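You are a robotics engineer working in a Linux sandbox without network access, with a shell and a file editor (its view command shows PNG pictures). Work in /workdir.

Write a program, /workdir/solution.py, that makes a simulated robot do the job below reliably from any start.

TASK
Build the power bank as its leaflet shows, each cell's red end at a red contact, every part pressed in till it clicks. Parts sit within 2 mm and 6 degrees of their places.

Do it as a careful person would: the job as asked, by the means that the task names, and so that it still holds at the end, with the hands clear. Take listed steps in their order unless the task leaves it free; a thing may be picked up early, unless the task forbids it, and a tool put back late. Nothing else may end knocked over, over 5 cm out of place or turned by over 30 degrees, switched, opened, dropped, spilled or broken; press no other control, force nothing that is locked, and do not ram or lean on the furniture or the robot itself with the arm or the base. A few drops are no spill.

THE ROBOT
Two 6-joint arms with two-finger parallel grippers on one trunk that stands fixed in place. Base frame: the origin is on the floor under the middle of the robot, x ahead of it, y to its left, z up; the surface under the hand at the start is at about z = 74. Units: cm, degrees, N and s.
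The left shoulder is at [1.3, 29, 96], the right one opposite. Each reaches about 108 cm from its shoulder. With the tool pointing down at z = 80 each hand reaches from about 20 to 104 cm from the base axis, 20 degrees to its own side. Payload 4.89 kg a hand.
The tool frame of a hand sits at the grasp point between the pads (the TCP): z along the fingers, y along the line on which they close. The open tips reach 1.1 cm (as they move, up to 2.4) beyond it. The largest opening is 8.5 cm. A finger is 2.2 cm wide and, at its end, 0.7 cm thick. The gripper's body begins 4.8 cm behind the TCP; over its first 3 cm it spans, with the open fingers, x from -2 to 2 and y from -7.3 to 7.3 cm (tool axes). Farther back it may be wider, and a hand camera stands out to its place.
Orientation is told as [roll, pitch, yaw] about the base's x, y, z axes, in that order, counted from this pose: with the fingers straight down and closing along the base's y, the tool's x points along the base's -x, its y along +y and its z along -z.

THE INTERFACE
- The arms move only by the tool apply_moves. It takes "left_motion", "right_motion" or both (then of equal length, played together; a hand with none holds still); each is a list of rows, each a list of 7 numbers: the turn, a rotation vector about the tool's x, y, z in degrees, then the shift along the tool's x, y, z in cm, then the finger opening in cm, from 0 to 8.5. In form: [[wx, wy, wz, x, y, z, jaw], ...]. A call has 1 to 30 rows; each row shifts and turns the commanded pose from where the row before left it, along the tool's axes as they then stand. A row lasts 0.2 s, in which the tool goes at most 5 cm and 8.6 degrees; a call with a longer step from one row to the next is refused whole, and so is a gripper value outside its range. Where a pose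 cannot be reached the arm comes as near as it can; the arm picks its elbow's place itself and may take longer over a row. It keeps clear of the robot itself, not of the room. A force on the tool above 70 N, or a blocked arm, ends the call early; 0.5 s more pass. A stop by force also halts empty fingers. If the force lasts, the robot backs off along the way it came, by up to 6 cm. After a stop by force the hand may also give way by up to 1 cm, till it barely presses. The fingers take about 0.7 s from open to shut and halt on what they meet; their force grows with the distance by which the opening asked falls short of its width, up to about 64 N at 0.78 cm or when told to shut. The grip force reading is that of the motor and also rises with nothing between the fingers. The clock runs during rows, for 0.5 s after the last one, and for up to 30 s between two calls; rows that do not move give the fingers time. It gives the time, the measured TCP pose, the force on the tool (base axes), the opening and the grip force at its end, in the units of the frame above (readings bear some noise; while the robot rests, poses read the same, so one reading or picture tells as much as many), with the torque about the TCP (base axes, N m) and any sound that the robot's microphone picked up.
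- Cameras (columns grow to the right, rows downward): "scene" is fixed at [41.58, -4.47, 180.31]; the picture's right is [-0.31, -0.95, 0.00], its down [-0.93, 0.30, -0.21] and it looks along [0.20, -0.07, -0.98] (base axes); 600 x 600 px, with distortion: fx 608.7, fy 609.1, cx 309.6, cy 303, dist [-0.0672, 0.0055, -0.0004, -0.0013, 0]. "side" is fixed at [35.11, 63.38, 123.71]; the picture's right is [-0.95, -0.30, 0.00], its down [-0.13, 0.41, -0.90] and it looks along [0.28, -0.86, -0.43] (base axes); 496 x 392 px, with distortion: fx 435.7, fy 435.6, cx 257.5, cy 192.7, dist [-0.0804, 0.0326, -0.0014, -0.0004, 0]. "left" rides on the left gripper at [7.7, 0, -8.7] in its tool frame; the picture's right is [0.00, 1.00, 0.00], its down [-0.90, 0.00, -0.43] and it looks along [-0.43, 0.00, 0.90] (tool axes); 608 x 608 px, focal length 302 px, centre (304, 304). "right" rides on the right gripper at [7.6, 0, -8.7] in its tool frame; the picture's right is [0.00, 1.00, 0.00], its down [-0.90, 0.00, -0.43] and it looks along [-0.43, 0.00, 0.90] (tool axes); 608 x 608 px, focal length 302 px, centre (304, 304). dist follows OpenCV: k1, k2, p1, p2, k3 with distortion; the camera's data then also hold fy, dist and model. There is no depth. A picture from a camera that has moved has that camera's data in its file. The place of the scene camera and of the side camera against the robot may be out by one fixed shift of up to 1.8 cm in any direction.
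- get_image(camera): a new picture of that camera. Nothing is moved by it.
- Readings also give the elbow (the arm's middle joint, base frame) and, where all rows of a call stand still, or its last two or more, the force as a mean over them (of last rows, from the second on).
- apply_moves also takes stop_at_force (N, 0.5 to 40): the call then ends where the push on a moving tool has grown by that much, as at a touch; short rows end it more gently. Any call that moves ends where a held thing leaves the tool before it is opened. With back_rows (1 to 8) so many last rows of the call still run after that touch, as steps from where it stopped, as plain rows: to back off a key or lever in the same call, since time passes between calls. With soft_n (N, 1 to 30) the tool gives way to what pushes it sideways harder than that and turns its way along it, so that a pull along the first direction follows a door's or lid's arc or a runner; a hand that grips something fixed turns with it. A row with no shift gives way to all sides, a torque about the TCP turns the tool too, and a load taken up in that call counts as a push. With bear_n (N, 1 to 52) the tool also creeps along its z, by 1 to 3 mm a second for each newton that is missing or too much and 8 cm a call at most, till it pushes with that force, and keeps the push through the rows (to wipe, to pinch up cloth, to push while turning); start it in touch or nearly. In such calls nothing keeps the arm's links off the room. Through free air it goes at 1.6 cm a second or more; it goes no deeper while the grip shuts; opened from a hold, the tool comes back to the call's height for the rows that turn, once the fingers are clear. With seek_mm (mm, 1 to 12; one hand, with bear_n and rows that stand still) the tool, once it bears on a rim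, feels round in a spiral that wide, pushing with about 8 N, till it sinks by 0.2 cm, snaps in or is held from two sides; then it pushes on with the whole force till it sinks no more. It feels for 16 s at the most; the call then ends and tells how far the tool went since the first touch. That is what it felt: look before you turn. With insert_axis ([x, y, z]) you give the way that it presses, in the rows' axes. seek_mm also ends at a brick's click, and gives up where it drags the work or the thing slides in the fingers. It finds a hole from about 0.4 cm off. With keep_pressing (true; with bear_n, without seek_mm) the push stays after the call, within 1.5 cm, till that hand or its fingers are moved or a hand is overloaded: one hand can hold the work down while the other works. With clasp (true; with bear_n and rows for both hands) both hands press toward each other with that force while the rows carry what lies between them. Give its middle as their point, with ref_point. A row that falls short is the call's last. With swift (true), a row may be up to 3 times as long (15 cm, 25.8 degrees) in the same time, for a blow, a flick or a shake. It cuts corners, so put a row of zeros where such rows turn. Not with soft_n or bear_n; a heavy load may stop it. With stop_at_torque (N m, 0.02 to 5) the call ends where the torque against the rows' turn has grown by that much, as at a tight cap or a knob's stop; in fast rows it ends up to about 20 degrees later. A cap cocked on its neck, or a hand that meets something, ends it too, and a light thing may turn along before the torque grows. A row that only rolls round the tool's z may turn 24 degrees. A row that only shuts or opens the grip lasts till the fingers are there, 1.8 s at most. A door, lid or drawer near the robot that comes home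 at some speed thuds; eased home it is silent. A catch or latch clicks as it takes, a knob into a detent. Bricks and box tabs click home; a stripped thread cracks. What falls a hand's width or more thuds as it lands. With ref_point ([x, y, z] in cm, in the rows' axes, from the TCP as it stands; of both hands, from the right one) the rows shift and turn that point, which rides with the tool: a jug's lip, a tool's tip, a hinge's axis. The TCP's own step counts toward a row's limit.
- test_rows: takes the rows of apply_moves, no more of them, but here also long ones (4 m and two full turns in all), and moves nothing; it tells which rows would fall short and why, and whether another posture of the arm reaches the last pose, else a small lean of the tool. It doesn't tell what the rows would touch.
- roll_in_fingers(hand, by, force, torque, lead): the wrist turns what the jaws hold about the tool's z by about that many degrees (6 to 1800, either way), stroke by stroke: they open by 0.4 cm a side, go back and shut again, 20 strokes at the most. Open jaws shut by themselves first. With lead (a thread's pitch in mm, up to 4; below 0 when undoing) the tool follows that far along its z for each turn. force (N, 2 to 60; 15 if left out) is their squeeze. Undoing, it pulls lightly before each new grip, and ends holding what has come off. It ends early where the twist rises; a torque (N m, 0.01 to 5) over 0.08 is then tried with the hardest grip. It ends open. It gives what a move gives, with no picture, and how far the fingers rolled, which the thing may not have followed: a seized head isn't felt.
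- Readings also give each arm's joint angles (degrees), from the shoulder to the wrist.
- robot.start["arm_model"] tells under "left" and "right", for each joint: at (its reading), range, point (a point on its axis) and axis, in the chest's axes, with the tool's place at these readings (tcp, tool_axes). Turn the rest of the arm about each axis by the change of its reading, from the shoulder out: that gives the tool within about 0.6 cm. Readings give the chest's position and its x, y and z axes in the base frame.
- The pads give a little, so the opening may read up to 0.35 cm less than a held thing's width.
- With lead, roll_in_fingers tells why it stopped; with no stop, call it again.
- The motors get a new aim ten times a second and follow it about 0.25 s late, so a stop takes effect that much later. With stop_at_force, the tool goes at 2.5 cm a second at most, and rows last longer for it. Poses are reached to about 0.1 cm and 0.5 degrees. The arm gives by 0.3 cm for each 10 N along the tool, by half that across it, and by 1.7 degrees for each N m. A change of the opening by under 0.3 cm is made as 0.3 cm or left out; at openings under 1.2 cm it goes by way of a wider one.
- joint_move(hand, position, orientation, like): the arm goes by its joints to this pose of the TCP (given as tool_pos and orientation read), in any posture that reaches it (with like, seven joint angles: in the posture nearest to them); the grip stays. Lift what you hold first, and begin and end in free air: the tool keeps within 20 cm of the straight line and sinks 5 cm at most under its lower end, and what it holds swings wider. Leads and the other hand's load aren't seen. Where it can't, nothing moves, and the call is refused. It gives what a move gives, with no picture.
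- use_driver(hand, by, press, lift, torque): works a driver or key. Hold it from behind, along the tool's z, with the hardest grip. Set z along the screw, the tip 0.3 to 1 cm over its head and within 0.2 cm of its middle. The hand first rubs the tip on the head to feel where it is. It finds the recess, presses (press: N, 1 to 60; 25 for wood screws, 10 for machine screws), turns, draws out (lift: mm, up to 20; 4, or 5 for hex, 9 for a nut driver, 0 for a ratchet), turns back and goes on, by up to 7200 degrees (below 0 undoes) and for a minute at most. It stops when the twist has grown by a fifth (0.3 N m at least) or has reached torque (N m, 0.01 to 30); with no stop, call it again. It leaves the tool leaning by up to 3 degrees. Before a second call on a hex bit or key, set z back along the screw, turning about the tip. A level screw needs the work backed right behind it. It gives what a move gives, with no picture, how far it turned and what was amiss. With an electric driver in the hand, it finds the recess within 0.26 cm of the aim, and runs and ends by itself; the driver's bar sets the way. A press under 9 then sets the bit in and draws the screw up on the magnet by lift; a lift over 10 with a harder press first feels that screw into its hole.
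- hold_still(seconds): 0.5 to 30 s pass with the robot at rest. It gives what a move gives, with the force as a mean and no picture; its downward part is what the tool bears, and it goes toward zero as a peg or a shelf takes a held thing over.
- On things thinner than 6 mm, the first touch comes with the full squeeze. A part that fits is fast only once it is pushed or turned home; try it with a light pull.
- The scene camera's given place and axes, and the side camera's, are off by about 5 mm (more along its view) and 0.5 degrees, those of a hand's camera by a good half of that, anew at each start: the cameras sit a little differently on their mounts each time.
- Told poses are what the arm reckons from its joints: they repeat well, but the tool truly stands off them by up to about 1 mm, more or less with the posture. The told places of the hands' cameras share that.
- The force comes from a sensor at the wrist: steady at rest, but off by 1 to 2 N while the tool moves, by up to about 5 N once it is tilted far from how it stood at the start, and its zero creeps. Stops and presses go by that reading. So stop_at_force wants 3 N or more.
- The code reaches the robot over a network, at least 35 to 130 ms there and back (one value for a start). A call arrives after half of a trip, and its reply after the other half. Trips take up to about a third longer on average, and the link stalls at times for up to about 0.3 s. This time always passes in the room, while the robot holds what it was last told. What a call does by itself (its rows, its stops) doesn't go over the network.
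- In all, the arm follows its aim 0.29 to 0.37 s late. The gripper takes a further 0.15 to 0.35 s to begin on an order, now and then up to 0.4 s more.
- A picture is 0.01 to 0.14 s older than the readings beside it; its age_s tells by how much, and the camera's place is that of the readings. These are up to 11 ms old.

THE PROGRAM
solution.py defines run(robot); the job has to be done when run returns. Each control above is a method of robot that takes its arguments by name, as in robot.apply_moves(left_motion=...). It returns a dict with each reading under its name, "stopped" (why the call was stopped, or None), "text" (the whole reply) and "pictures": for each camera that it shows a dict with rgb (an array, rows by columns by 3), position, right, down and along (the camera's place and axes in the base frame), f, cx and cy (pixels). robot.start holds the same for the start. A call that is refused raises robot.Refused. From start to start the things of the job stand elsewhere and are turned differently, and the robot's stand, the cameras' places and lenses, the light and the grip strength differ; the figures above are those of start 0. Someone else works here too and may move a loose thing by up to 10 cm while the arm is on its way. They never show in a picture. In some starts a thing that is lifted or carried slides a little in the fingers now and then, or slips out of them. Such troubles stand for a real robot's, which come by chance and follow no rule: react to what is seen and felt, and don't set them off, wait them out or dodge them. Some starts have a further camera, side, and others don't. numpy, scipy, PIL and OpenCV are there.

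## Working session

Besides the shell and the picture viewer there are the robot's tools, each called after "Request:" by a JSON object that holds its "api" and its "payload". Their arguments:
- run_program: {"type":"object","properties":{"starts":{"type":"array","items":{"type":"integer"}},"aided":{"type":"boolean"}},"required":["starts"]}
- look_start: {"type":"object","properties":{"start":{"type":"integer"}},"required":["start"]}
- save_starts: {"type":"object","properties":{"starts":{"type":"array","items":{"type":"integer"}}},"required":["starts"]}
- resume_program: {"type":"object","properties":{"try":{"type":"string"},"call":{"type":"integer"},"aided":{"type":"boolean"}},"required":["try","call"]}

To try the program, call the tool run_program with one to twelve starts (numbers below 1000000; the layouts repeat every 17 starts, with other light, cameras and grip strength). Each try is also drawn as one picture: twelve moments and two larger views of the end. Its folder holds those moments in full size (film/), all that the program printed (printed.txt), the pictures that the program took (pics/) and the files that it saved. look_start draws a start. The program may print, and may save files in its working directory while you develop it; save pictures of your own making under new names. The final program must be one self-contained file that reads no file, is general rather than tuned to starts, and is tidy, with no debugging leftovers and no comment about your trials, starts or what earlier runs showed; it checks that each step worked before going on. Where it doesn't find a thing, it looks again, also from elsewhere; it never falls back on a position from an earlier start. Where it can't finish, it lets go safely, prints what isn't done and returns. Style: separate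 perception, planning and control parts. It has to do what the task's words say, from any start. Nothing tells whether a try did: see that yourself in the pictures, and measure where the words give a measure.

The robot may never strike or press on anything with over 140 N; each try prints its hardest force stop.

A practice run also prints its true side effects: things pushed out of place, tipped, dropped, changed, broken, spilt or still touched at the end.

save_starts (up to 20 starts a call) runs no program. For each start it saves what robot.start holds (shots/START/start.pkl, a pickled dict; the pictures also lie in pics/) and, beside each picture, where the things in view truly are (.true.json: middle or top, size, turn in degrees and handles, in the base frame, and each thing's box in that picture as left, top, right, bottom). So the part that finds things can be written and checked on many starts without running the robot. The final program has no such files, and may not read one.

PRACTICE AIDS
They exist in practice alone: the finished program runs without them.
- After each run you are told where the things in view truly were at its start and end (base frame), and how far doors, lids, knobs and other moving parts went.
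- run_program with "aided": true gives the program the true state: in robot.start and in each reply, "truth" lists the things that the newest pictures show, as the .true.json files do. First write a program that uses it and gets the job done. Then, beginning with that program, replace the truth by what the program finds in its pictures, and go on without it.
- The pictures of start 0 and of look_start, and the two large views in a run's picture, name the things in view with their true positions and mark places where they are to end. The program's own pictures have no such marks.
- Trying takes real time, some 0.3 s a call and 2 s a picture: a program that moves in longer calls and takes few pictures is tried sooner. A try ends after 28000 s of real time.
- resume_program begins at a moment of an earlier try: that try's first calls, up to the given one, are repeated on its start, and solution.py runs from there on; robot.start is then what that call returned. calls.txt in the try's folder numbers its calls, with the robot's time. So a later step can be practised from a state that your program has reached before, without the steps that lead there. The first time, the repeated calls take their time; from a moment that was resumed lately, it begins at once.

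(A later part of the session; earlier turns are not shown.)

```bash
cd /workdir; cat dev/p4_control.py
```

```text
# ====================================================================== Control

class Setback(Exception):
    """Something did not go as meant; the step may be tried again."""


class Arm:
    """One arm with its gripper and camera."""
    TOOL_AXES = np.array([-1, 1, -1])

    def __init__(self, robot, side, room):
        self.robot, self.side, self.room = robot, side, room
        self.reach, self.eye = Reach(robot.start, side, room), Eye()
        self.load = self.grip = None        # the held part and its pose in the hand
        self.clicked = False
        self.note(robot.start)
        self.aim, self.jaw = self.pose, min(8.5, self.opening)

    def note(self, reply):
        roll, pitch, yaw = reply[f"{self.side}_orientation"]
        self.pose = frame(*reply[f"{self.side}_tool_pos"], yaw, pitch, roll)
        self.opening, self.squeeze = reply[f"{self.side}_gripper_width"], reply[f"{self.side}_grip_force"]
        self.push = reply[f"{self.side}_force"][2]
        self.clicked |= "snap" in str(reply.get("heard"))

    def play(self, poses, **options):
        """Leads the hand through these poses, one row each."""
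        for first in range(0, len(poses), 30):
            chunk = [self.aim, *poses[first:first + 30]]
            motions = [untwist(inverse(before) @ after) for before, after in zip(chunk, chunk[1:])]
            rows = [np.r_[motion[3:] * self.TOOL_AXES, motion[:3] * self.TOOL_AXES, self.jaw].tolist()
                    for motion in motions]
            reply = self.robot.apply_moves(**{f"{self.side}_motion": rows}, **options)
            self.note(reply)
            self.aim = self.pose if reply["stopped"] else chunk[-1]
            if reply["stopped"]:
                raise Setback(f"the {self.side} arm stopped: {reply['stopped']}")

    def move(self, *corners, stride=4.5, **options):
        """Moves along straight lines through free air and comes to rest."""
        poses = [self.aim]
        for corner in corners:
            if np.abs(corner - poses[-1]).max() > 1e-3:
                poses += self.reach.between(poses[-1], corner, stride)
        self.play([*poses[1:], corners[-1]], **options)
        lag = untwist(inverse(self.aim) @ self.pose)
        miss = np.linalg.norm(lag[:3])
        self.aim = self.aim @ twist(lag * (1 if miss > 0.15 else 0.2))
        if miss > 1:
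            raise Setback(f"the {self.side} arm fell short of its way")

    def travel(self, goal, level):
        """Goes to a pose with the fingers and the load above this level on the way."""
        points = hand_points(self.jaw)
        if self.load:
            points = np.r_[points, carry(self.grip, lattice(*self.load.box().T))]
        self.move(*self.reach.route(self.aim, goal, level, points))

    def settle(self, goal, tolerance):
        """Moves to a pose; joints that stick short of it are freed by a small sway."""
        self.move(goal)
        for turn in range(8):
            if apart(self.pose, goal) < tolerance:
                return
            sway = frame(0.15 * np.cos(2.4 * turn), 0.15 * np.sin(2.4 * turn), 0.15) @ goal
            self.move(sway, goal)

    def set_jaw(self, opening):
        self.jaw = float(np.clip(opening, 0, 8.5))
        self.play([self.aim] * 3)

    def let_go(self, play=0.4):
        width, self.load, self.grip = self.load.width, None, None
        self.set_jaw(width + play)

    def bear_down(self, goal, limit, stride=0.3):
        """Sinks toward a pose in short steps until it is there, something clicks or it pushes with this force."""
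        idle, clicked = self.push, self.clicked
        for _ in range(30):
            height, force = self.pose[2, 3] - goal[2, 3], self.push - idle
            if height < 0.05 or force > limit or self.clicked != clicked:
                break
            drift = (goal - self.pose)[:2, 3] * (0.7 if force > 4 else 0)
            self.play([frame(*drift, -min(stride, height)) @ self.aim])
        return self.pose[2, 3] - goal[2, 3]

    def look(self):
        picture = self.robot.get_image(camera=self.side)["pictures"][self.side]
        opening = self.load.width + 0.25 if self.load else self.opening
        view = View(picture, self.eye, self.pose, opening, self.room.table)
        view.load = [(self.pose @ self.grip, self.load.box(0.15))] if self.load else []
        return view


class Builder:
    """Works through the leaflet."""
    ATTEMPTS, FULL_PRESS = 8, 50

    def __init__(self, robot):
        self.scene = Scene()
        self.arms = [Arm(robot, side, self.scene.room) for side in ("right", "left")]
        self.surveys = 0

    def build(self):
        self.persist(self.lay_out_shell)
        for arm in self.arms:
            self.persist(self.calibrate, arm)
        for step in LEAFLET:
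            self.persist(self.fit, step)

    def persist(self, action, *arguments):
        for attempt in range(self.ATTEMPTS):
            try:
                return action(*arguments)
            except Setback as setback:
                print(f"Setback: {setback}")
                self.recover()
        raise Setback("too many setbacks")

    @property
    def headroom(self):
        """The level above which a hand and its load are clear of everything on the table."""
        return self.scene.room.table + max(LOOSE_TOP, self.scene.height()) + 0.7

    def use(self, arm):
        if arm is not self.arm:
            self.park(self.arm)
            self.arm = arm

    def park(self, arm):
        arm.travel(arm.reach.park, self.headroom + 5)

    # ------------------------------------------------------------ finding

    def survey(self):
        """Looks over the whole table with both hands and lists the loose parts."""
        scene, views = self.scene, []
        for arm in sorted(self.arms, key=lambda arm: arm is not self.arm):
            for pose in survey_views(arm.side, scene.room.table, self.surveys):
                arm.travel(pose, self.headroom + 5)
                views.append(arm.look())
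            self.park(arm)
        if not self.surveys:
            scene.room.chart(views)
        self.surveys += 1
        if scene.bank is not None:
            self.spot_bank(views)
        found = inventory(views, scene.wanted(), scene.room, scene.bank_solids(0.5))
        scene.loose = {part: [pose for _, pose in results] for part, results in found.items()}

    def spot_bank(self, views):
        host, place = self.scene.host()
        results = [result for view in views for result in sight(view, host, self.scene.room, view.load, 3)]
        quality, pose = max(results, key=lambda result: result[0], default=(0, None))
        if quality > 0.3:
            self.scene.bank = levelled(pose) @ inverse(place)
        return quality > 0.3

    def find_bank(self):
        """Looks for the bank around where it was; from higher up if the hand is empty."""
        arm, bank = self.arm, self.scene.bank
        for x, y in ((3, 0), (3, 8), (3, -8), (12, 6), (-6, -6)):
            if arm.load:
                pose = frame(*carry(bank, (x, y, 0))[:2], arm.pose[2, 3]) @ frame(*-arm.pose[:3, 3]) @ arm.pose
            else:
                pose = bank @ frame(x, y, 20)
            if arm.reach.allows(pose):
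                arm.travel(pose, self.headroom)
                if self.spot_bank([arm.look()]):
                    return
        raise Setback("the bank is not to be seen")

    def measure_bank(self, views, solids=(), shift=0.9):
        """Measures the bank in these views; tells whether they all show it where it was."""
        host, place = self.scene.host()
        pose, support = follow(host, self.scene.bank @ place, views, STANDING, lambda view: [*view.load, *solids], shift)
        if min(support) > 0.5:
            self.scene.bank = levelled(pose) @ inverse(place)
        return min(support) > 0.5

    def calibrate(self, arm):
        """Finds how a hand's camera is mounted, from views of the bottom shell."""
        self.use(arm)
        self.find_bank()
        poses, views = calibration_views(self.scene.bank), []
        for pose in filter(arm.reach.allows, poses):
            arm.travel(pose, self.headroom)
            views.append(arm.look())
        sightings = [(view, lock_on(view, WHITE, self.scene.bank, (), 1.0, 4), ()) for view in views]
        pose, support = measure(WHITE, sightings, self.scene.bank, STANDING, [0.3] * 3 + [0.4] * 3)
        if min(support) < 0.6:
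            arm.eye.correction = np.eye(4)
            raise Setback("the views of the bottom shell disagree")
        self.scene.bank = levelled(pose)

    # ------------------------------------------------------------ taking

    def choose(self, part, seat):
        """The arm, the loose part and the grasp that make the least work."""
        scene, options = self.scene, []
        for rough, arm in product(scene.loose[part][:1 if part in scene.strayed else scene.wanted()[part]], self.arms):
            grasp = plan_grasp(arm.reach, arm.pose, part, rough, seat, scene.obstacles(but=rough))
            if grasp:
                options.append((grasp.cost + (arm is not self.arm) + apart(rough, seat) / 8, arm, rough, grasp))
        return min(options, key=lambda option: option[0])[1:] if options else None

    def inspect(self, part, rough, hand):
        """Looks down on a loose part and notes where it is; returns the view and its pose, or None."""
        scene, arm = self.scene, self.arm
        level = max(rough[2, 3] + part.top, scene.room.table + LOOSE_TOP) + 1.5
        if scene.on_bank(rough, 11):
            level = max(level, self.headroom + 0.5)
        pose = top_view(arm.reach, part, hand, level)
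        for rise in (0, 10):
            arm.travel(raised(pose, rise), self.headroom + 1)
            view = arm.look()
            results = [(quality - apart(found, rough) / 20, found) for quality, found in scene.sightings(view, part)]
            if results:
                found = max(results, key=lambda result: result[0])[1]
                scene.revise(part, rough, found)
                turn = wrapped((yaw_of(found) - yaw_of(rough)) * len(part.turns)) / len(part.turns)
                return (view, found) if not rise and apart(found, rough) < 2 and abs(turn) < 25 else None
        scene.revise(part, rough)
        return None

    def draw_from_wall(self, part):
        """Pulls a part that lies too near the wall for any grasp out into the open."""
        scene, arm = self.scene, self.arms[0]
        self.use(arm)
        rough = scene.loose[part][0]
        plan = plan_drag(arm.reach, part, rough)
        if not plan:
            scene.revise(part, rough)
            return
        arm.jaw = 8
        arm.travel(raised(plan[0], 12), self.headroom + 2)
        pose, (support,) = follow(part, rough, [arm.look()], FLAT, shift=1.5, turn=6)
        plan = plan_drag(arm.reach, part, pose)
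        if support < 0.4 or not plan:
            scene.revise(part, rough)
            return
        hook, drawn = plan
        arm.move(raised(hook, 4))
        arm.move(hook, stop_at_force=10)
        arm.move(drawn, stride=0.7)
        arm.move(frame(y=-1, z=6) @ drawn)
        scene.revise(part, rough, frame(y=apart(hook, drawn) - 1) @ pose)

    def take(self, part, seat):
        """Picks up a part of this kind so that it can be brought to this seat."""
        for _ in range(8):
            if not self.scene.loose.get(part):
                self.survey()
                continue
            choice = self.choose(part, seat)
            if not choice:
                self.draw_from_wall(part)
                continue
            arm, rough, grasp = choice
            self.use(arm)
            arm.jaw = grasp.opening
            sighting = self.inspect(part, rough, grasp.pose @ grasp.hand)
            if sighting and self.grasp(part, *sighting, seat):
                return
        raise Setback(f"no {part.name} is to be had")

    def grasp(self, part, first_view, rough, seat):
        """Measures a part from just above it and takes it; tells whether it was still there."""
        scene, arm = self.scene, self.arm
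        grasp = plan_grasp(arm.reach, arm.pose, part, rough, seat, scene.obstacles(but=rough))
        if not grasp:
            return False
        clear = part.top - part.tip_level + 1.6
        arm.jaw = grasp.opening
        arm.travel(raised(grasp.pose @ grasp.hand, clear), arm.pose[2, 3] - 3)
        pose, support = follow(part, grasp.pose, [first_view, arm.look()], LYING, turn=3)
        if min(support) < 0.35:
            return False
        pose = at_rest(part, pose, scene.room.table)
        hand = pose @ grasp.hand
        arm.move(raised(hand, clear - 1), hand, stop_at_force=8)
        arm.set_jaw(part.width - part.squeeze)
        if arm.squeeze < 4 or abs(arm.opening - part.width + 0.1) > 0.4:
            raise Setback(f"the fingers did not close on the {part.name}")
        x, _, z = carry(inverse(arm.pose), pose[:3, 3])
        arm.load, arm.grip, arm.clicked = part, inverse(grasp.hand), False
        arm.grip[:3, 3] = x, 0, z
        scene.revise(part, rough)
        arm.move(raised(hand, 1.5), stride=0.8)
        return True

    def measure_load(self, view):
        """Measures where the held part sits between the fingers."""
        arm = self.arm
        if arm.load is not PANE:
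            pose, (support,) = follow(arm.load, view.hand @ arm.grip, [view], HELD, shift=0.6, turn=0)
            if support < 0.4:
                raise Setback(f"the {arm.load.name} is not where it was in the fingers")
            arm.grip = inverse(view.hand) @ pose
            view.load = [(pose, arm.load.box(0.15))]

    # ------------------------------------------------------------ setting and pressing

    def lay_out_shell(self):
        """Moves the bottom shell to the building site."""
        while not self.scene.loose.get(WHITE):
            if self.surveys >= 4:
                raise Setback("the bottom shell is not to be seen")
            self.survey()
        site = self.scene.site()
        self.take(WHITE, site)
        self.scene.bank = self.put_down(site)

    def put_down(self, place):
        arm = self.arm
        goal = place @ inverse(arm.grip)
        arm.travel(raised(goal, 0.8), self.headroom)
        arm.bear_down(raised(goal, -0.3), 3, 0.2)
        pose = levelled(arm.pose @ arm.grip)
        arm.let_go(1.0)
        arm.move(raised(arm.aim, 3))
        return raised(pose, place[2, 3] - pose[2, 3])

    def fit(self, step):
        """Takes a part, sets it into its seat, presses it home and checks it."""
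        if not self.arm.load:
            self.take(step.part, self.scene.seat(step))
        self.set_in(step, self.line_up(step))
        self.scene.strayed.add(step.part)
        if not self.arm.clicked:
            self.press_home(step)
        self.check_seated(step)
        self.scene.strayed.discard(step.part)

    def line_up(self, step):
        """Measures the seat and the held part; returns the hand's pose with the part in its seat."""
        scene, arm, part = self.scene, self.arm, step.part
        hover = scene.height() + 0.45 - step.seat[2, 3] - part.bottom
        for _ in range(5):
            over = raised(scene.seat(step) @ inverse(arm.grip), hover)
            views = []
            for pose in sorted(side_views(over), key=lambda pose: apart(pose, arm.pose)) if part.half[0] > 5 else [over]:
                arm.travel(pose, self.headroom - 0.25)
                views.append(arm.look())
                self.measure_load(views[-1])
            if self.measure_bank(views):
                goal = scene.seat(step) @ inverse(arm.grip)
                if apart(goal, over) < 0.5:
                    arm.move(raised(goal, hover))
                    return goal
            elif not self.spot_bank(views):
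                self.find_bank()
        raise Setback(f"the seat of the {part.name} is not to be seen")

    def set_in(self, step, goal):
        """Lowers the held part into its seat and lets go of it."""
        arm = self.arm
        if step.part is FUSE:
            arm.move(raised(goal, 1.0))
            view = arm.look()
            self.measure_load(view)
            self.measure_bank([view], shift=0.15)
            goal = self.scene.seat(step) @ inverse(arm.grip)
            arm.settle(raised(goal, 0.85), 0.02)
            arm.bear_down(raised(goal, -0.1), 38, 0.25)
        else:
            release = raised(goal, step.release)
            arm.settle(raised(release, 0.45), 0.05)
            if arm.bear_down(release, 5, 0.25) > 0.3:
                arm.move(raised(release, 1.5))
                raise Setback(f"the {step.part.name} does not enter its seat")
        arm.let_go()
        arm.move(raised(goal, step.release + 2.5), stride=1.0)

    def press_home(self, step):
        """Checks how the part lies in its seat and presses it with the shut fingers till it clicks."""
        scene, arm, part = self.scene, self.arm, step.part
        for spot_x in step.spots * (1 if len(step.spots) > 1 else 2):
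            view = arm.look()
            pose, (support,) = follow(part, raised(scene.seat(step), 0.5 * step.release), [view], LYING / 3)
            if part.half[0] < 5:
                self.measure_bank([view], [(pose, part.box(0.1))], 0.5)
            if part is not PANE and (support < 0.35 or apart(pose, scene.seat(step)) > 0.45):
                break
            tips = scene.seat(step) @ frame(spot_x, 0, step.face + fingertip(0))
            tips = min((tips, tips @ frame(yaw=180)), key=lambda hand: abs(wrapped(yaw_of(hand) - yaw_of(arm.pose))))
            arm.jaw = 0
            arm.move(raised(tips, 2.5), raised(tips, 2.5))
            arm.set_jaw(0)
            arm.move(raised(tips, 0.6 * step.release + 0.15))
            height = arm.bear_down(raised(tips, -0.5), self.FULL_PRESS) - 0.5
            arm.move(raised(tips, 2.5), stride=1.5)
            if arm.clicked and height < 0.2:
                return
            arm.set_jaw(part.width + 0.5)
        scene.revise(part, None, pose)
        raise Setback(f"the {part.name} has not clicked in")

    def check_seated(self, step):
        """Looks down on a part that has clicked and on the bank, which the press may have shifted."""
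        scene, arm, part = self.scene, self.arm, step.part
        seat = scene.seat(step)
        hand = min((seat, seat @ frame(yaw=180)), key=lambda hand: abs(wrapped(yaw_of(hand) - yaw_of(arm.pose))))
        scene.done.append(step)
        arm.jaw = 3
        arm.travel(top_view(arm.reach, part, hand, self.headroom + 0.5), self.headroom)
        view = arm.look()
        if self.measure_bank([view]) and part is not PANE:
            pose, _ = follow(part, scene.seat(step), [view], FLAT, shift=0.4)
            if apart(pose, scene.seat(step)) > 0.2:
                print(f"The {part.name} has clicked but seems {10 * apart(pose, scene.seat(step)):.0f} mm off its place.")

    # ------------------------------------------------------------ getting clear

    def recover(self):
        """Lifts the working hand clear, keeping only what it still holds."""
        arm = self.arm
        try:
            arm.play([arm.aim] * 2)
            if arm.load and (arm.squeeze < 4 or arm.opening > arm.load.width + 0.4):
                self.scene.revise(arm.load, None, self.fallen(arm))
                self.scene.strayed.add(arm.load)
                arm.let_go(1.0)
            elif not arm.load and arm.squeeze > 4 and arm.jaw > 0:
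                arm.set_jaw(arm.opening + 0.8)
            arm.move(raised(arm.pose, max(0, self.headroom + 4 - arm.pose[2, 3])), stride=1.5)
        except Setback as setback:
            print(f"Setback: {setback}")

    def fallen(self, arm):
        """Where the part that has left the fingers would lie."""
        pose = levelled(arm.pose @ arm.grip)
        return raised(pose, self.scene.room.table - arm.load.bottom - pose[2, 3])

    def finish(self):
        """Puts down what is still held and takes the hands away."""
        arm = self.arm
        arm.jaw = 8.5 if not arm.load else arm.jaw
        self.park(arm)


def run(robot):
    builder = Builder(robot)
    try:
        builder.build()
    except (Setback, robot.Refused) as reason:
        print(f"Giving up: {reason}")
    try:
        builder.finish()
    except (Setback, robot.Refused) as reason:
        print(f"The hands may not be clear: {reason}")
    missing = [step.part.name for step in LEAFLET if step not in builder.scene.done]
    print("Not fitted: " + ", ".join(missing) if missing else "The power bank is built; every part clicked in.")
```

```bash
cd /workdir; cat dev/p2_perception.py; cat dev/hook.py; cat mk.py
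```

```text
# =================================================================== Perception

class Eye:
    """What is known about one hand camera: the table's colour in it and the error of its mount."""

    def __init__(self):
        self.white = None
        self.correction = np.eye(4)


def ramp(value, low, high):
    return np.clip((value - low) / (high - low), 0, 1)


class View:
    """One picture of a hand camera, with colours relative to the table's."""

    def __init__(self, picture, eye, hand, opening, table):
        self.eye, self.hand = eye, hand
        left, _, right = np.linalg.svd(np.array([picture[k] for k in ("right", "down", "along")], float).T)
        self.told = frame(*picture["position"])
        self.told[:3, :3] = left @ right
        self.distance = self.told[2, 3] - table
        self.focal, self.centre = picture["f"], np.array([picture["cx"], picture["cy"]]) - 0.5
        self.rgb = picture["rgb"].astype(np.float32) + 8
        if eye.white is None:
            eye.white = np.median(self.rgb[:len(self.rgb) // 2].reshape(-1, 3), axis=0)
        self.image = self.rgb / eye.white
        self.hand_solids = [(hand, box) for box in hand_blocks(opening)]
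        self.maps = {}

    @property
    def camera(self):
        return self.told @ self.eye.correction

    def project(self, points, nudge=np.eye(4)):
        local = carry(inverse(self.camera @ nudge), points)
        return self.focal * local[..., :2] / np.maximum(local[..., 2:], 0.1) + self.centre

    def cast(self, pixels, level):
        """Where the rays through these pixels meet a level plane."""
        camera = self.camera
        rays = np.c_[(pixels - self.centre) / self.focal, np.ones(len(pixels))] @ camera[:3, :3].T
        return camera[:3, 3] + rays * (level - camera[2, 3]) / np.minimum(rays[:, 2:], -0.05)

    def sees(self, points, solids=()):
        """Which points lie in the picture and behind neither the hand nor one of the solids."""
        pixels = self.project(points)
        seen = np.all((pixels > 3) & (pixels < np.array(self.image.shape[1::-1]) - 4), axis=-1)
        for pose, box in [*self.hand_solids, *solids]:
            back = inverse(pose)
            origin = carry(back, self.camera[:3, 3])
            ray = carry(back, points) - origin
            ray[np.abs(ray) < 1e-9] = 1e-9
            first, second = (box[0] - origin) / ray, (box[1] - origin) / ray
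            enter, leave = np.minimum(first, second).max(-1), np.maximum(first, second).min(-1)
            seen &= ~((enter < leave) & (enter < 1) & (leave > 0))
        return seen

    def tinted(self, tint):
        if tint not in self.maps:
            self.maps[tint] = cv2.GaussianBlur(self.image @ np.float32(tint), (0, 0), 0.6)
        return self.maps[tint]

    def colour(self, name):
        """How much each pixel has this colour, from 0 to 1."""
        if name.startswith("not "):
            return 1 - self.colour(name[4:])
        if name not in self.maps:
            smooth = cv2.GaussianBlur(self.image, (0, 0), 0.6)
            r, b = (np.log(smooth[..., k] / smooth[..., 1]) for k in (0, 2))
            shine = np.log(smooth.mean(-1))
            plain = ramp(np.maximum(abs(r), abs(b)), 0.3, 0.15)
            size = int(4.5 * self.focal / self.distance) | 1
            hollow = cv2.morphologyEx(shine, cv2.MORPH_BLACKHAT, np.ones((size, size), np.uint8))
            self.maps.update(
                shine=shine, plain=plain, bare=plain * ramp(abs(shine + 0.12), 0.36, 0.28),
                paper=plain * ramp(shine, 0.15, 0.3) * ramp(r - b, 0.0, 0.05),
                whitish=0.7 + 0.3 * ramp(shine, 0.2, 0.5), greyish=1 - 0.3 * ramp(shine, 0.2, 0.5),
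                red=ramp(r, 0.4, 0.7) * ramp(b, -0.6, -0.4),
                reddish=ramp(r, 0.1, 0.3) * ramp(b, -0.6, -0.4),
                green=ramp(r, -0.15, -0.35) * ramp(b, -0.1, -0.25),
                teal=ramp(r, -0.25, -0.5) * ramp(b, -0.25, -0.12),
                orange=ramp(r, 0.25, 0.45) * ramp(b, -0.4, -0.6),
                yellow=ramp(b, -0.35, -0.65) * ramp(r, -0.15, 0.0) * ramp(r, 0.55, 0.4),
                yellowish=ramp(b, -0.2, -0.4) * ramp(r, -0.45, -0.2),
                light=ramp(shine, 0.0, 0.3), dark=ramp(shine, -0.1, -0.4), dim=ramp(shine, 0.3, 0.0),
                pale=plain * ramp(shine, 0.0, 0.25),
                smoked=ramp(hollow, 0.25, 0.45) * ramp(abs(r - 0.12), 0.45, 0.3) * ramp(b, -0.3, -0.15))
        return self.maps[name]

    def read(self, layer, points):
        """The values of a picture-sized layer at points of the room; a half outside the picture."""
        pixels = np.rint(self.project(points)).astype(int)
        inside = np.clip(pixels, 0, np.array(layer.shape[::-1]) - 1)
        return np.where((inside == pixels).all(-1), layer[inside[..., 1], inside[..., 0]], 0.5)


def spot(view, part, table, allowed):
    """Rough poses of a part in one view, judged by its colours, as (score, pose), best first.

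    `allowed` tells for points of the room whether the part may be seen there.
    """
    colour, points = part.signature[0]
    anchor = points[0]
    rows, columns = np.nonzero(view.colour(colour) > 0.5)
    yaws = np.arange(0, 360 / len(part.turns), min(15, 25 // part.half[0]))
    spins = np.array([frame(yaw=yaw)[:3, :3] for yaw in yaws])
    pitch = np.clip(part.half[1] / 5, 0.15, 0.2 if anchor[1] else 0.5)
    found = []
    for rest in part.rests:
        places = view.cast(np.c_[columns, rows].astype(float), table + rest + anchor[2])
        places = places[np.unique(np.rint(places[:, :2] / pitch), axis=0, return_index=True)[1]]
        places = places[allowed(places)]
        pairs = np.indices((len(places), len(yaws))).reshape(2, -1).T
        score = np.ones(len(pairs))
        for colour, points in part.signature:
            offsets = np.einsum("kij,nj->kni", spins, points - anchor)
            score *= view.read(view.colour(colour), places[pairs[:, 0], None] + offsets[pairs[:, 1]]).mean(-1)
            pairs, score = pairs[score > 0.3], score[score > 0.3]
        found.append(np.c_[score, places[pairs[:, 0]] - (spins @ anchor)[pairs[:, 1]], yaws[pairs[:, 1]]])
    found, results = np.concatenate(found), []
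    while len(found):
        best = found[np.argmax(found[:, 0])]
        turn = wrapped((found[:, 4] - best[4]) * len(part.turns)) / len(part.turns)
        near = np.linalg.norm(found[:, 1:3] - best[1:3], axis=1) < max(1.0, part.half[1])
        near &= (abs(turn) < 40) & (found[:, 3] == best[3])
        crest = near & (found[:, 0] > 0.9 * best[0])
        results.append((best[0], frame(*found[crest, 1:4].mean(0), best[4] + turn[crest].mean())))
        found = found[~near]
    return results


class Outline:
    """Points on the edges of a part that one view should show, with the picture's contrast across them."""
    SPACING, STEP = 3.0, 0.5

    def __init__(self, view, part, pose, solids, reach):
        self.view, self.reach = view, reach
        pieces = [self.trace(pose, patch, index) for index, patch in enumerate(part.patches)]
        points, normals, patches = (np.concatenate(column) for column in zip(*pieces))
        seen = view.sees(carry(pose, points), [*solids, *((pose, wall) for wall in part.walls)])
        self.points, self.normals, self.patch = points[seen], normals[seen], patches[seen]
        self.pixels = view.project(carry(pose, self.points))
        self.weight = np.array([patch.weight for patch in part.patches])[self.patch]
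        self.offsets = np.arange(-reach, reach + 0.01, self.STEP)
        self.drop = np.zeros((len(self.points), len(self.offsets)))
        for tint in {patch.tint for patch in part.patches}:
            own = np.array([patch.tint == tint for patch in part.patches])[self.patch]
            self.drop[own] = self.profile(view.tinted(tint), own)
        self.contrast = np.maximum(self.drop, 0) / (np.abs(self.drop) + 0.06)

    def trace(self, pose, patch, index):
        pixels = self.view.project(carry(pose, patch.points))
        hull = cv2.convexHull(np.float32(pixels), returnPoints=False)[:, 0]
        start, span = patch.points[hull], patch.points[np.roll(hull, -1)] - patch.points[hull]
        run = pixels[np.roll(hull, -1)] - pixels[hull]
        length = np.maximum(np.linalg.norm(run, axis=1), 1e-6)
        normal = np.c_[run[:, 1], -run[:, 0]] / length[:, None]
        if patch.along is not None:
            length = length * (np.abs(span).argmax(1) == patch.along)
        ends = np.cumsum(np.minimum(length, 600))
        stations = np.arange(self.SPACING / 2, ends[-1], self.SPACING)
        edge = np.searchsorted(ends, stations)
        share = 1 - (ends[edge] - stations) / np.minimum(length[edge], 600)
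        return start[edge] + span[edge] * share[:, None], normal[edge], np.full(len(edge), index)

    def profile(self, layer, own):
        """How much the layer falls outward, at each offset from the points."""
        pixels, normals = self.pixels[own, None, None], self.normals[own, None, None]
        across = np.arange(-self.reach - 1, self.reach + 1.01, self.STEP)[:, None, None]
        spots = pixels + normals * across + normals[..., ::-1] * [-1, 1] * np.array([[-1], [0], [1]])
        values = map_coordinates(layer, [spots[..., 1], spots[..., 0]], order=1, mode="nearest").mean(-1)
        return values[:, :-4] - values[:, 4:]

    def outward(self, pose, nudge=np.eye(4)):
        """How far the points lie outward of where they were traced, with the part at this pose."""
        return np.sum((self.view.project(carry(pose, self.points), nudge) - self.pixels) * self.normals, axis=1)

    def edges(self):
        """For each point the offset of the nearest clear edge and how far it can be trusted."""
        index = np.argmax(self.drop * np.exp(-(self.offsets / self.reach) ** 2), axis=1)
        index = np.clip(index, 1, len(self.offsets) - 2)
        rows = np.arange(len(index))
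        for _ in range(2):
            before, here, after = (self.drop[rows, index + k] for k in (-1, 0, 1))
            index = np.clip(index + (after > here) - ((before > here) & (after <= here)), 1, len(self.offsets) - 2)
        before, here, after = (self.drop[rows, index + k] for k in (-1, 0, 1))
        peak = (here >= before) & (here >= after)
        fine = 0.5 * (after - before) / np.maximum(2 * here - before - after, 1e-9) * peak
        return self.offsets[index] + fine * self.STEP, peak * self.contrast[rows, index] ** 2 * self.weight

    def support(self):
        """The share of the outline that the picture bears out."""
        if len(self.points) < 8:
            return 0.0
        offset, trust = self.edges()
        return float(np.sum(np.sqrt(trust * self.weight) * ramp(abs(offset), 2.0, 1.0)) / self.weight.sum())


def lock_on(view, part, pose, solids, shift, turn):
    """The pose within `shift` and `turn` of the given one whose outline meets the most edges."""
    scale = view.focal / np.linalg.norm(view.camera[:3, 3] - pose[:3, 3])
    radius = np.hypot(*part.half)
    grain = max(1.0, shift * scale / 12)
    reach = np.ceil(1.3 * scale * (shift + radius * np.radians(turn)) + 2)
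    outline = Outline(view, part, pose, solids, reach)
    if len(outline.points) < 8:
        return pose
    keep = slice(None, None, len(outline.points) // 400 + 1)
    slopes = np.array([outline.outward(pose @ frame(*step)) / 0.01
                       for step in ((0.01, 0, 0, 0), (0, 0.01, 0, 0), (0, 0, 0, 0.01))])[:, keep]
    shifts = np.linspace(-shift, shift, 2 * int(np.ceil(shift * scale / grain)) + 1)
    turns = np.linspace(-turn, turn, 2 * int(np.ceil(np.radians(turn) * radius * scale / grain / 1.5)) + 1)
    strength = np.maximum(outline.drop, 0) / (np.abs(outline.drop) + 0.2) * outline.weight[:, None]
    strength = maximum_filter1d(strength[keep], 2 * int(grain) + 1, axis=1)
    trials = lattice(shifts, shifts, turns)
    index = np.clip(np.rint((trials @ slopes + reach) / Outline.STEP).astype(int), 0, strength.shape[1] - 1)
    votes = strength[np.arange(len(strength)), index].sum(1)
    x, y, yaw = trials[np.argmax(votes * (1 - 0.03 * np.sum((trials / [shift, shift, turn + 1e-6]) ** 2, axis=1)))]
    return pose @ frame(x, y, 0, yaw)


def adjust(outlines, pose, prior, spread, mount_spread=None):
    """The pose that lays the outlines on their edges, given a prior with this spread along its six axes.

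    With `mount_spread` the camera's mount is corrected too. Each patch may be a little larger or smaller.
    """
    spread = np.r_[spread, mount_spread if mount_spread is not None else []]
    offset, trust = (np.concatenate(column) for column in zip(*(outline.edges() for outline in outlines)))
    patch = np.concatenate([outline.patch for outline in outlines])
    growth = np.eye(patch.max() + 1)[patch]

    def outward(motion):
        nudge = twist(motion[6:]) if len(motion) > 6 else np.eye(4)
        return np.concatenate([outline.outward(pose @ twist(motion), nudge) for outline in outlines])

    count = len(spread)
    start = outward(np.zeros(count))
    slopes = np.c_[np.array([(outward(0.01 * axis) - start) / 0.01 for axis in np.eye(count)]).T, growth]
    stiffness = 1 / np.r_[spread, np.full(growth.shape[1], 0.5)] ** 2
    strain = np.zeros(len(stiffness))
    strain[:6] = untwist(inverse(prior) @ pose)
    if count > 6:
        strain[6:12] = untwist(outlines[0].view.eye.correction)
    step = np.zeros(len(stiffness))
    for tolerance in (50, 4, 2, 1, 0.7, 0.5, 0.5):
        weight = 0.5 * trust / (1 + ((offset - start - slopes @ step) / tolerance) ** 2)
        normal = slopes.T @ (slopes * weight[:, None]) + np.diag(stiffness)
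        step = np.linalg.solve(normal, slopes.T @ (weight * (offset - start)) - stiffness * strain)
    if count > 6:
        outlines[0].view.eye.correction = outlines[0].view.eye.correction @ twist(step[6:12])
    return pose @ twist(step)


def measure(part, sightings, prior, spread, mount_spread=None):
    """Fits one pose to several (view, rough pose, solids); returns it and the support in each view."""
    pose, poses = sightings[0][1], [rough for _, rough, _ in sightings]
    for reach in (3.5, 3.0, 2.5, 2.5):
        outlines = [Outline(view, part, at, solids, reach) for (view, _, solids), at in zip(sightings, poses)]
        if sum(len(outline.points) for outline in outlines) < 8:
            return pose, [0.0] * len(sightings)
        pose = adjust(outlines, pose, prior, spread, mount_spread)
        poses = [pose] * len(sightings)
    return pose, [Outline(view, part, pose, solids, 2.5).support() for view, _, solids in sightings]


# How far a part may be from where it is expected, along and about its own axes.
FLAT = np.array([1, 1, 0.02, 0.05, 0.05, 10])       # level at a known height
STANDING = np.array([1, 1, 0.1, 0.2, 0.1, 10])      # level at about a known height
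LYING = np.array([1, 1, 0.3, 3, 6, 10])             # as it happens to lie
HELD = np.array([0.5, 0.1, 0.08, 0.5, 1.5, 1])      # between the fingers


def follow(part, pose, views, spread, solids=lambda view: (), shift=0.9, turn=4):
    """Measures a part that is near this pose in all the views; returns its pose and the support in each."""
    turn = turn if len(part.turns) <= 2 else 0
    sightings = [(view, lock_on(view, part, pose, solids(view), shift, turn), solids(view)) for view in views]
    return measure(part, sightings, pose, spread)


def at_rest(part, pose, table):
    """A measured pose without the small errors of height and tilt that the part's way of lying rules out."""
    height = pose[2, 3] - table
    if part is CELL:
        pose = frame(*pose[:3, 3], yaw_of(pose), pitch_of(pose))
    if tilt_of(pose) > 4:
        return pose
    rest = min(part.rests, key=lambda rest: abs(rest - height))
    near = -0.1 < height - rest < 0.3 if part is CELL else abs(height - rest) < 0.2 + 0.04 * part.half[0]
    return raised(levelled(pose), (rest - height) * near)


def sight(view, part, room, solids=(), tries=8, cluster=None):
    """The parts of one kind that a view shows, as (quality, pose), best first."""
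    results = []
    for score, rough in spot(view, part, room.table, lambda at: room.holds(at) & view.sees(at, solids))[:tries]:
        pose = lock_on(view, part, rough, (), 0.7, min(30, 30 / part.half[0]) if len(part.turns) <= 2 else 0)
        pose, (support,) = measure(part, [(view, pose, ())], pose, FLAT)
        results.append((score * support, pose))
    return distinct(results, np.add(part.half, 0.7) if cluster is None else cluster)


def distinct(results, cluster):
    """The best of each cluster of sightings."""
    kept = []
    for quality, pose in sorted(results, key=lambda result: -result[0]):
        if all(np.any(np.abs(carry(inverse(other), pose[:3, 3])[:2]) > cluster) for _, other in kept):
            kept.append((quality, pose))
    return kept


class Room:
    """The table, the wall on its right, the leaflets that stand at its far side and where it is bare."""
    XS, YS = np.arange(25, 105, 0.5), np.arange(-85, 50, 0.5)
    LEAFLET_LEAN, LEAFLET_HEIGHT = 0.65, 27

    def __init__(self, table):
        self.table, self.wall = table, -85.0
        self.front = np.full(len(self.YS), self.XS[-1])
        self.bare = np.zeros((len(self.XS), len(self.YS)), bool)

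    def plan_of(self, views, colour):
        """A map of one colour over the table, each place from the view that is most nearly above it."""
        places = lattice(self.XS, self.YS, self.table).reshape(len(self.XS), len(self.YS), 3)
        values, nearest = np.full(places.shape[:2], np.nan), np.full(places.shape[:2], np.inf)
        for view in views:
            distance = np.linalg.norm(places - view.camera[:3, 3], axis=-1)
            better = view.sees(places) & (distance < nearest)
            values[better], nearest[better] = view.read(view.colour(colour), places[better]), distance[better]
        return values

    def chart(self, views):
        self.bare = self.plan_of(views, "bare") > 0.5
        self.find_wall(self.plan_of(views, "shine"))
        self.find_leaflets(self.plan_of(views, "paper") > 0.5)

    def find_wall(self, shine):
        """The wall is lighter than the table, whose edge runs a little before it."""
        rise = shine[:, :-4] - shine[:, 4:]
        known = np.isfinite(rise)
        share = (rise > 0.1).sum(0) / np.maximum(known.sum(0), 40) * (self.YS[2:-2] < -45)
        if share.max() > 0.6:
            self.wall = self.YS[2:-2][share > 0.9 * share.max()].mean() + 0.25

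    def find_leaflets(self, paper):
        paper[self.XS < 70] = False
        paper[:, self.YS < self.wall + 4] = False
        paper = cv2.morphologyEx(np.uint8(paper), cv2.MORPH_CLOSE, np.ones((3, 3), np.uint8))
        _, labels, stats, _ = cv2.connectedComponentsWithStats(paper)
        sheets = (stats[labels, cv2.CC_STAT_AREA] > 300) & (labels > 0)
        front = np.where(sheets.any(0), self.XS[sheets.argmax(0)], self.XS[-1])
        self.front = maximum_filter1d(minimum_filter1d(front, 31), 25)

    def behind_leaflet(self, points, margin=0.0):
        height = points[..., 2] - self.table
        front = np.interp(points[..., 1], self.YS, self.front)
        return (points[..., 0] + margin > front + self.LEAFLET_LEAN * height) & (height < self.LEAFLET_HEIGHT)

    def holds(self, points):
        """Whether a loose part can lie at these points."""
        x, y = points[..., 0], points[..., 1]
        return (x > self.XS[0]) & (x < np.interp(y, self.YS, self.front) - 0.5) & (y > self.wall + 1) & (y < 45)


def inventory(views, wanted, room, fixed):
    """Rough poses of the wanted parts, given as {part: how many}, apart from the `fixed` solids.

    The kinds that are easiest to tell come first and are then left out of the search for the others.
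    """
    solids, found = list(fixed), {}
    for part in (COVER, WHITE, GREY, CELL, BOARD, TORCH, BUTTON, DISPLAY, FUSE, PANE):
        if wanted.get(part):
            results = [(quality * (0.75 + 0.25 * ramp(apart(view.camera, pose), 25, 8)), pose) for view in views
                       for quality, pose in sight(view, part, room, solids, 6 + 3 * wanted[part])]
            found[part] = [(quality, pose) for quality, pose in distinct(results, np.add(part.half, 0.7)) if quality > 0.15]
            solids += [(pose, part.box(0.3)) for quality, pose in found[part][:wanted[part]] if quality > 0.3]
    return found


# ---- dev hooks
import pickle as _pk, base64 as _b64
_L=open('log.txt','w',buffering=1);_S={'n':0,'t':0,'truth':None,'quiet':0,'q':[]}
_NM={'white bottom shell':'white bottom','grey middle shell':'grey middle','cell':'lithium','torch module':'torch','control board':'control','fuse':'fuse','display':'charge','top cover':'top cover','window pane':'pane','power button':'button'}
def _f(T): return f'({T[0,3]:.2f},{T[1,3]:.2f},{T[2,3]:.2f}) y{yaw_of(T):.1f} p{pitch_of(T):.1f} r{roll_of(T):.1f}'
def _log(*a): print(f"[{_S['n']}]",*a,file=_L)
def _true(part,pose,truth):
    c=[t for t in truth or [] if _NM[part.name.split(',')[0]] in t['name']]
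    if not c: return ''
    mid=carry(pose,(0,0,(part.top+part.bottom)/2 if 'shell' not in part.name else (0.75 if 'white' in part.name else 1.19)))
    t=min(c,key=lambda t:np.linalg.norm(t['centre']-mid));k=len(part.turns)
    return f"err {np.round(mid-t['centre'],2)} {wrapped((yaw_of(pose)-t['yaw'])*k)/k:.1f} tilt {t['tilt']}"
class _R:
    def __init__(s,r): s.r=r;s.start=r.start;s.Refused=r.Refused
    def __getattr__(s,k):
        def f(**a):
            d=getattr(s.r,k)(**a);_S['n']+=1;_S['t']=d.get('time',_S['t'])
            if k=='get_image': _S['truth']=d.get('truth')
            else:
                h='left' if 'left_motion' in a else 'right';rows=a.get(h+'_motion',[]);w=d[h+'_gripper_width']
                _log(h[0],len(rows),d[h+'_tool_pos'],d[h+'_orientation'],f"tip {d[h+'_tool_pos'][2]-fingertip(w)-74:.2f} F",d[h+'_force'],'w',w,d[h+'_grip_force'],d.get('heard',''),d['stopped'] or '',*[x for x in d['text'].split('\n') if 'short' in x or 'reach' in x][:1])
            return d
        return f
_look=Arm.look
def _look2(s):
    v=_look(s);v.truth=_S['truth'];v.n=_S['n']
    _pk.dump(dict(hand=v.hand,side=s.side,white=s.eye.white,corr=s.eye.correction,opening=s.load.width+0.25 if s.load else s.opening,truth=v.truth,load=s.load and s.load.name,grip=s.grip),open(f'v{v.n}.pkl','wb'));return v
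Arm.look=_look2
_measure=measure
def measure(part,sightings,prior,spread,mount_spread=None):
    pose,sup=_measure(part,sightings,prior,spread,mount_spread);v=sightings[-1][0]
    if not _S['quiet']:
        _log('   fit',part.name,[x[0].n for x in sightings],_f(pose),np.round(sup,2),_true(part,pose,v.truth),'inhand '+_f(inverse(v.hand)@pose) if spread is HELD else '')
        if mount_spread is not None: _log('   cal',np.round(untwist(v.eye.correction),3))
    return pose,sup
_sight=sight
def sight(view,part,*a,**k):
    _S['quiet']+=1;r=_sight(view,part,*a,**k);_S['quiet']-=1
    _log('   sight',part.name,view.n,' | '.join(f'{q:.2f} {_f(p)[:-12]}' for q,p in r[:4])) if not _S['q'] else 0;return r
_survey=Builder.survey
def _survey2(b):
    _S['q']=1;_survey(b);_S['q']=0;W=b.scene.wanted();_log('survey wall',b.scene.room.wall,*[p.name[:7]+' '+' '.join(f'({x[0,3]:.0f},{x[1,3]:.0f})' for x in v[:W[p]]) for p,v in b.scene.loose.items()]);_pk.dump(b.scene.room.__dict__,open('room.pkl','wb'))
Builder.survey=_survey2
def _state(b):
    return dict(n=_S['n'],room=dict(b.scene.room.__dict__,bare=np.packbits(b.scene.room.bare)),loose={p.name:v for p,v in b.scene.loose.items()},bank=b.scene.bank,done=len(b.scene.done),arm=b.arm.side,
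                arms=[(a.eye.white,a.eye.correction,a.aim,a.jaw,a.reach.shoulder) for a in b.arms])
_persist=Builder.persist
def _persist2(b,action,*a):
    k=LEAFLET.index(a[0]) if a and a[0] in LEAFLET else action.__name__
    if isinstance(k,int):
        _pk.dump(_state(b),open(f'state{k}.pkl','wb'))
        if k>=STOP: raise Setback('dev stop')
    _log('=====',k,a[0].part.name if isinstance(k,int) else '',f"t={_S['t']}")
    return _persist(b,action,*a)
Builder.persist=_persist2
def print(*a,**k):
    import builtins
    if 'file' in k: return builtins.print(*a,**k)
    _log('PRINT',*a)
    if not str(a[0]).startswith('Setback'): builtins.print(f"[{_S['n']}]",*[str(x)[:100] for x in a])
if STATE:
    _st=_pk.loads(_b64.b64decode(STATE));_init=Builder.__init__
    def _init2(b,robot):
        robot.start.setdefault('arm_model',{s:{'point':[x[4]-robot.start['chest position']]} for s,x in zip(('right','left'),_st['arms'])})
        _init(b,robot);_S['n']=_st['n'];r=b.scene.room;sh=r.bare.shape;r.__dict__.update(_st['room']);r.bare=np.unpackbits(r.bare)[:sh[0]*sh[1]].reshape(sh)>0
        P={s.part.name:s.part for s in LEAFLET};b.scene.loose={P[n]:v for n,v in _st['loose'].items() if n in P};b.scene.bank=_st['bank'];b.scene.done=LEAFLET[:_st['done']];b.surveys=1
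        for a,x in zip(b.arms,_st['arms']):
            a.eye.white,a.eye.correction,a.aim,a.jaw=x[:4]
            if a.side==_st['arm']: b.arm=a
    def _build(b):
        for step in LEAFLET[len(b.scene.done):]: b.persist(b.fit,step)
    Builder.__init__=_init2;Builder.build=_build
_run=run
def run(robot): _run(_R(robot))
"""mk.py final | mk.py dev [stop] [state.pkl] [extra.py]"""
import sys,base64,pickle
s=''.join(open(f'/workdir/dev/{n}.py').read() for n in ('p1_model','p2_perception','p3_planning','p4_control'))
a=sys.argv[1:]
if a[0]=='dev':
    st=[x for x in a if x.endswith('.pkl')]
    s+=f"\nSTOP={a[1] if len(a)>1 else 99}\nSTATE={base64.b64encode(open(st[0],'rb').read()) if st else None!r}\n"
    for x in a:
        if x.endswith('.py'): s+=open(x).read()
    s+=open('/workdir/dev/hook.py').read()
    if st: print('resume call',pickle.load(open(st[0],'rb'))['n'])
compile(s,'s','exec');open('/workdir/solution.py','w').write(s)
```

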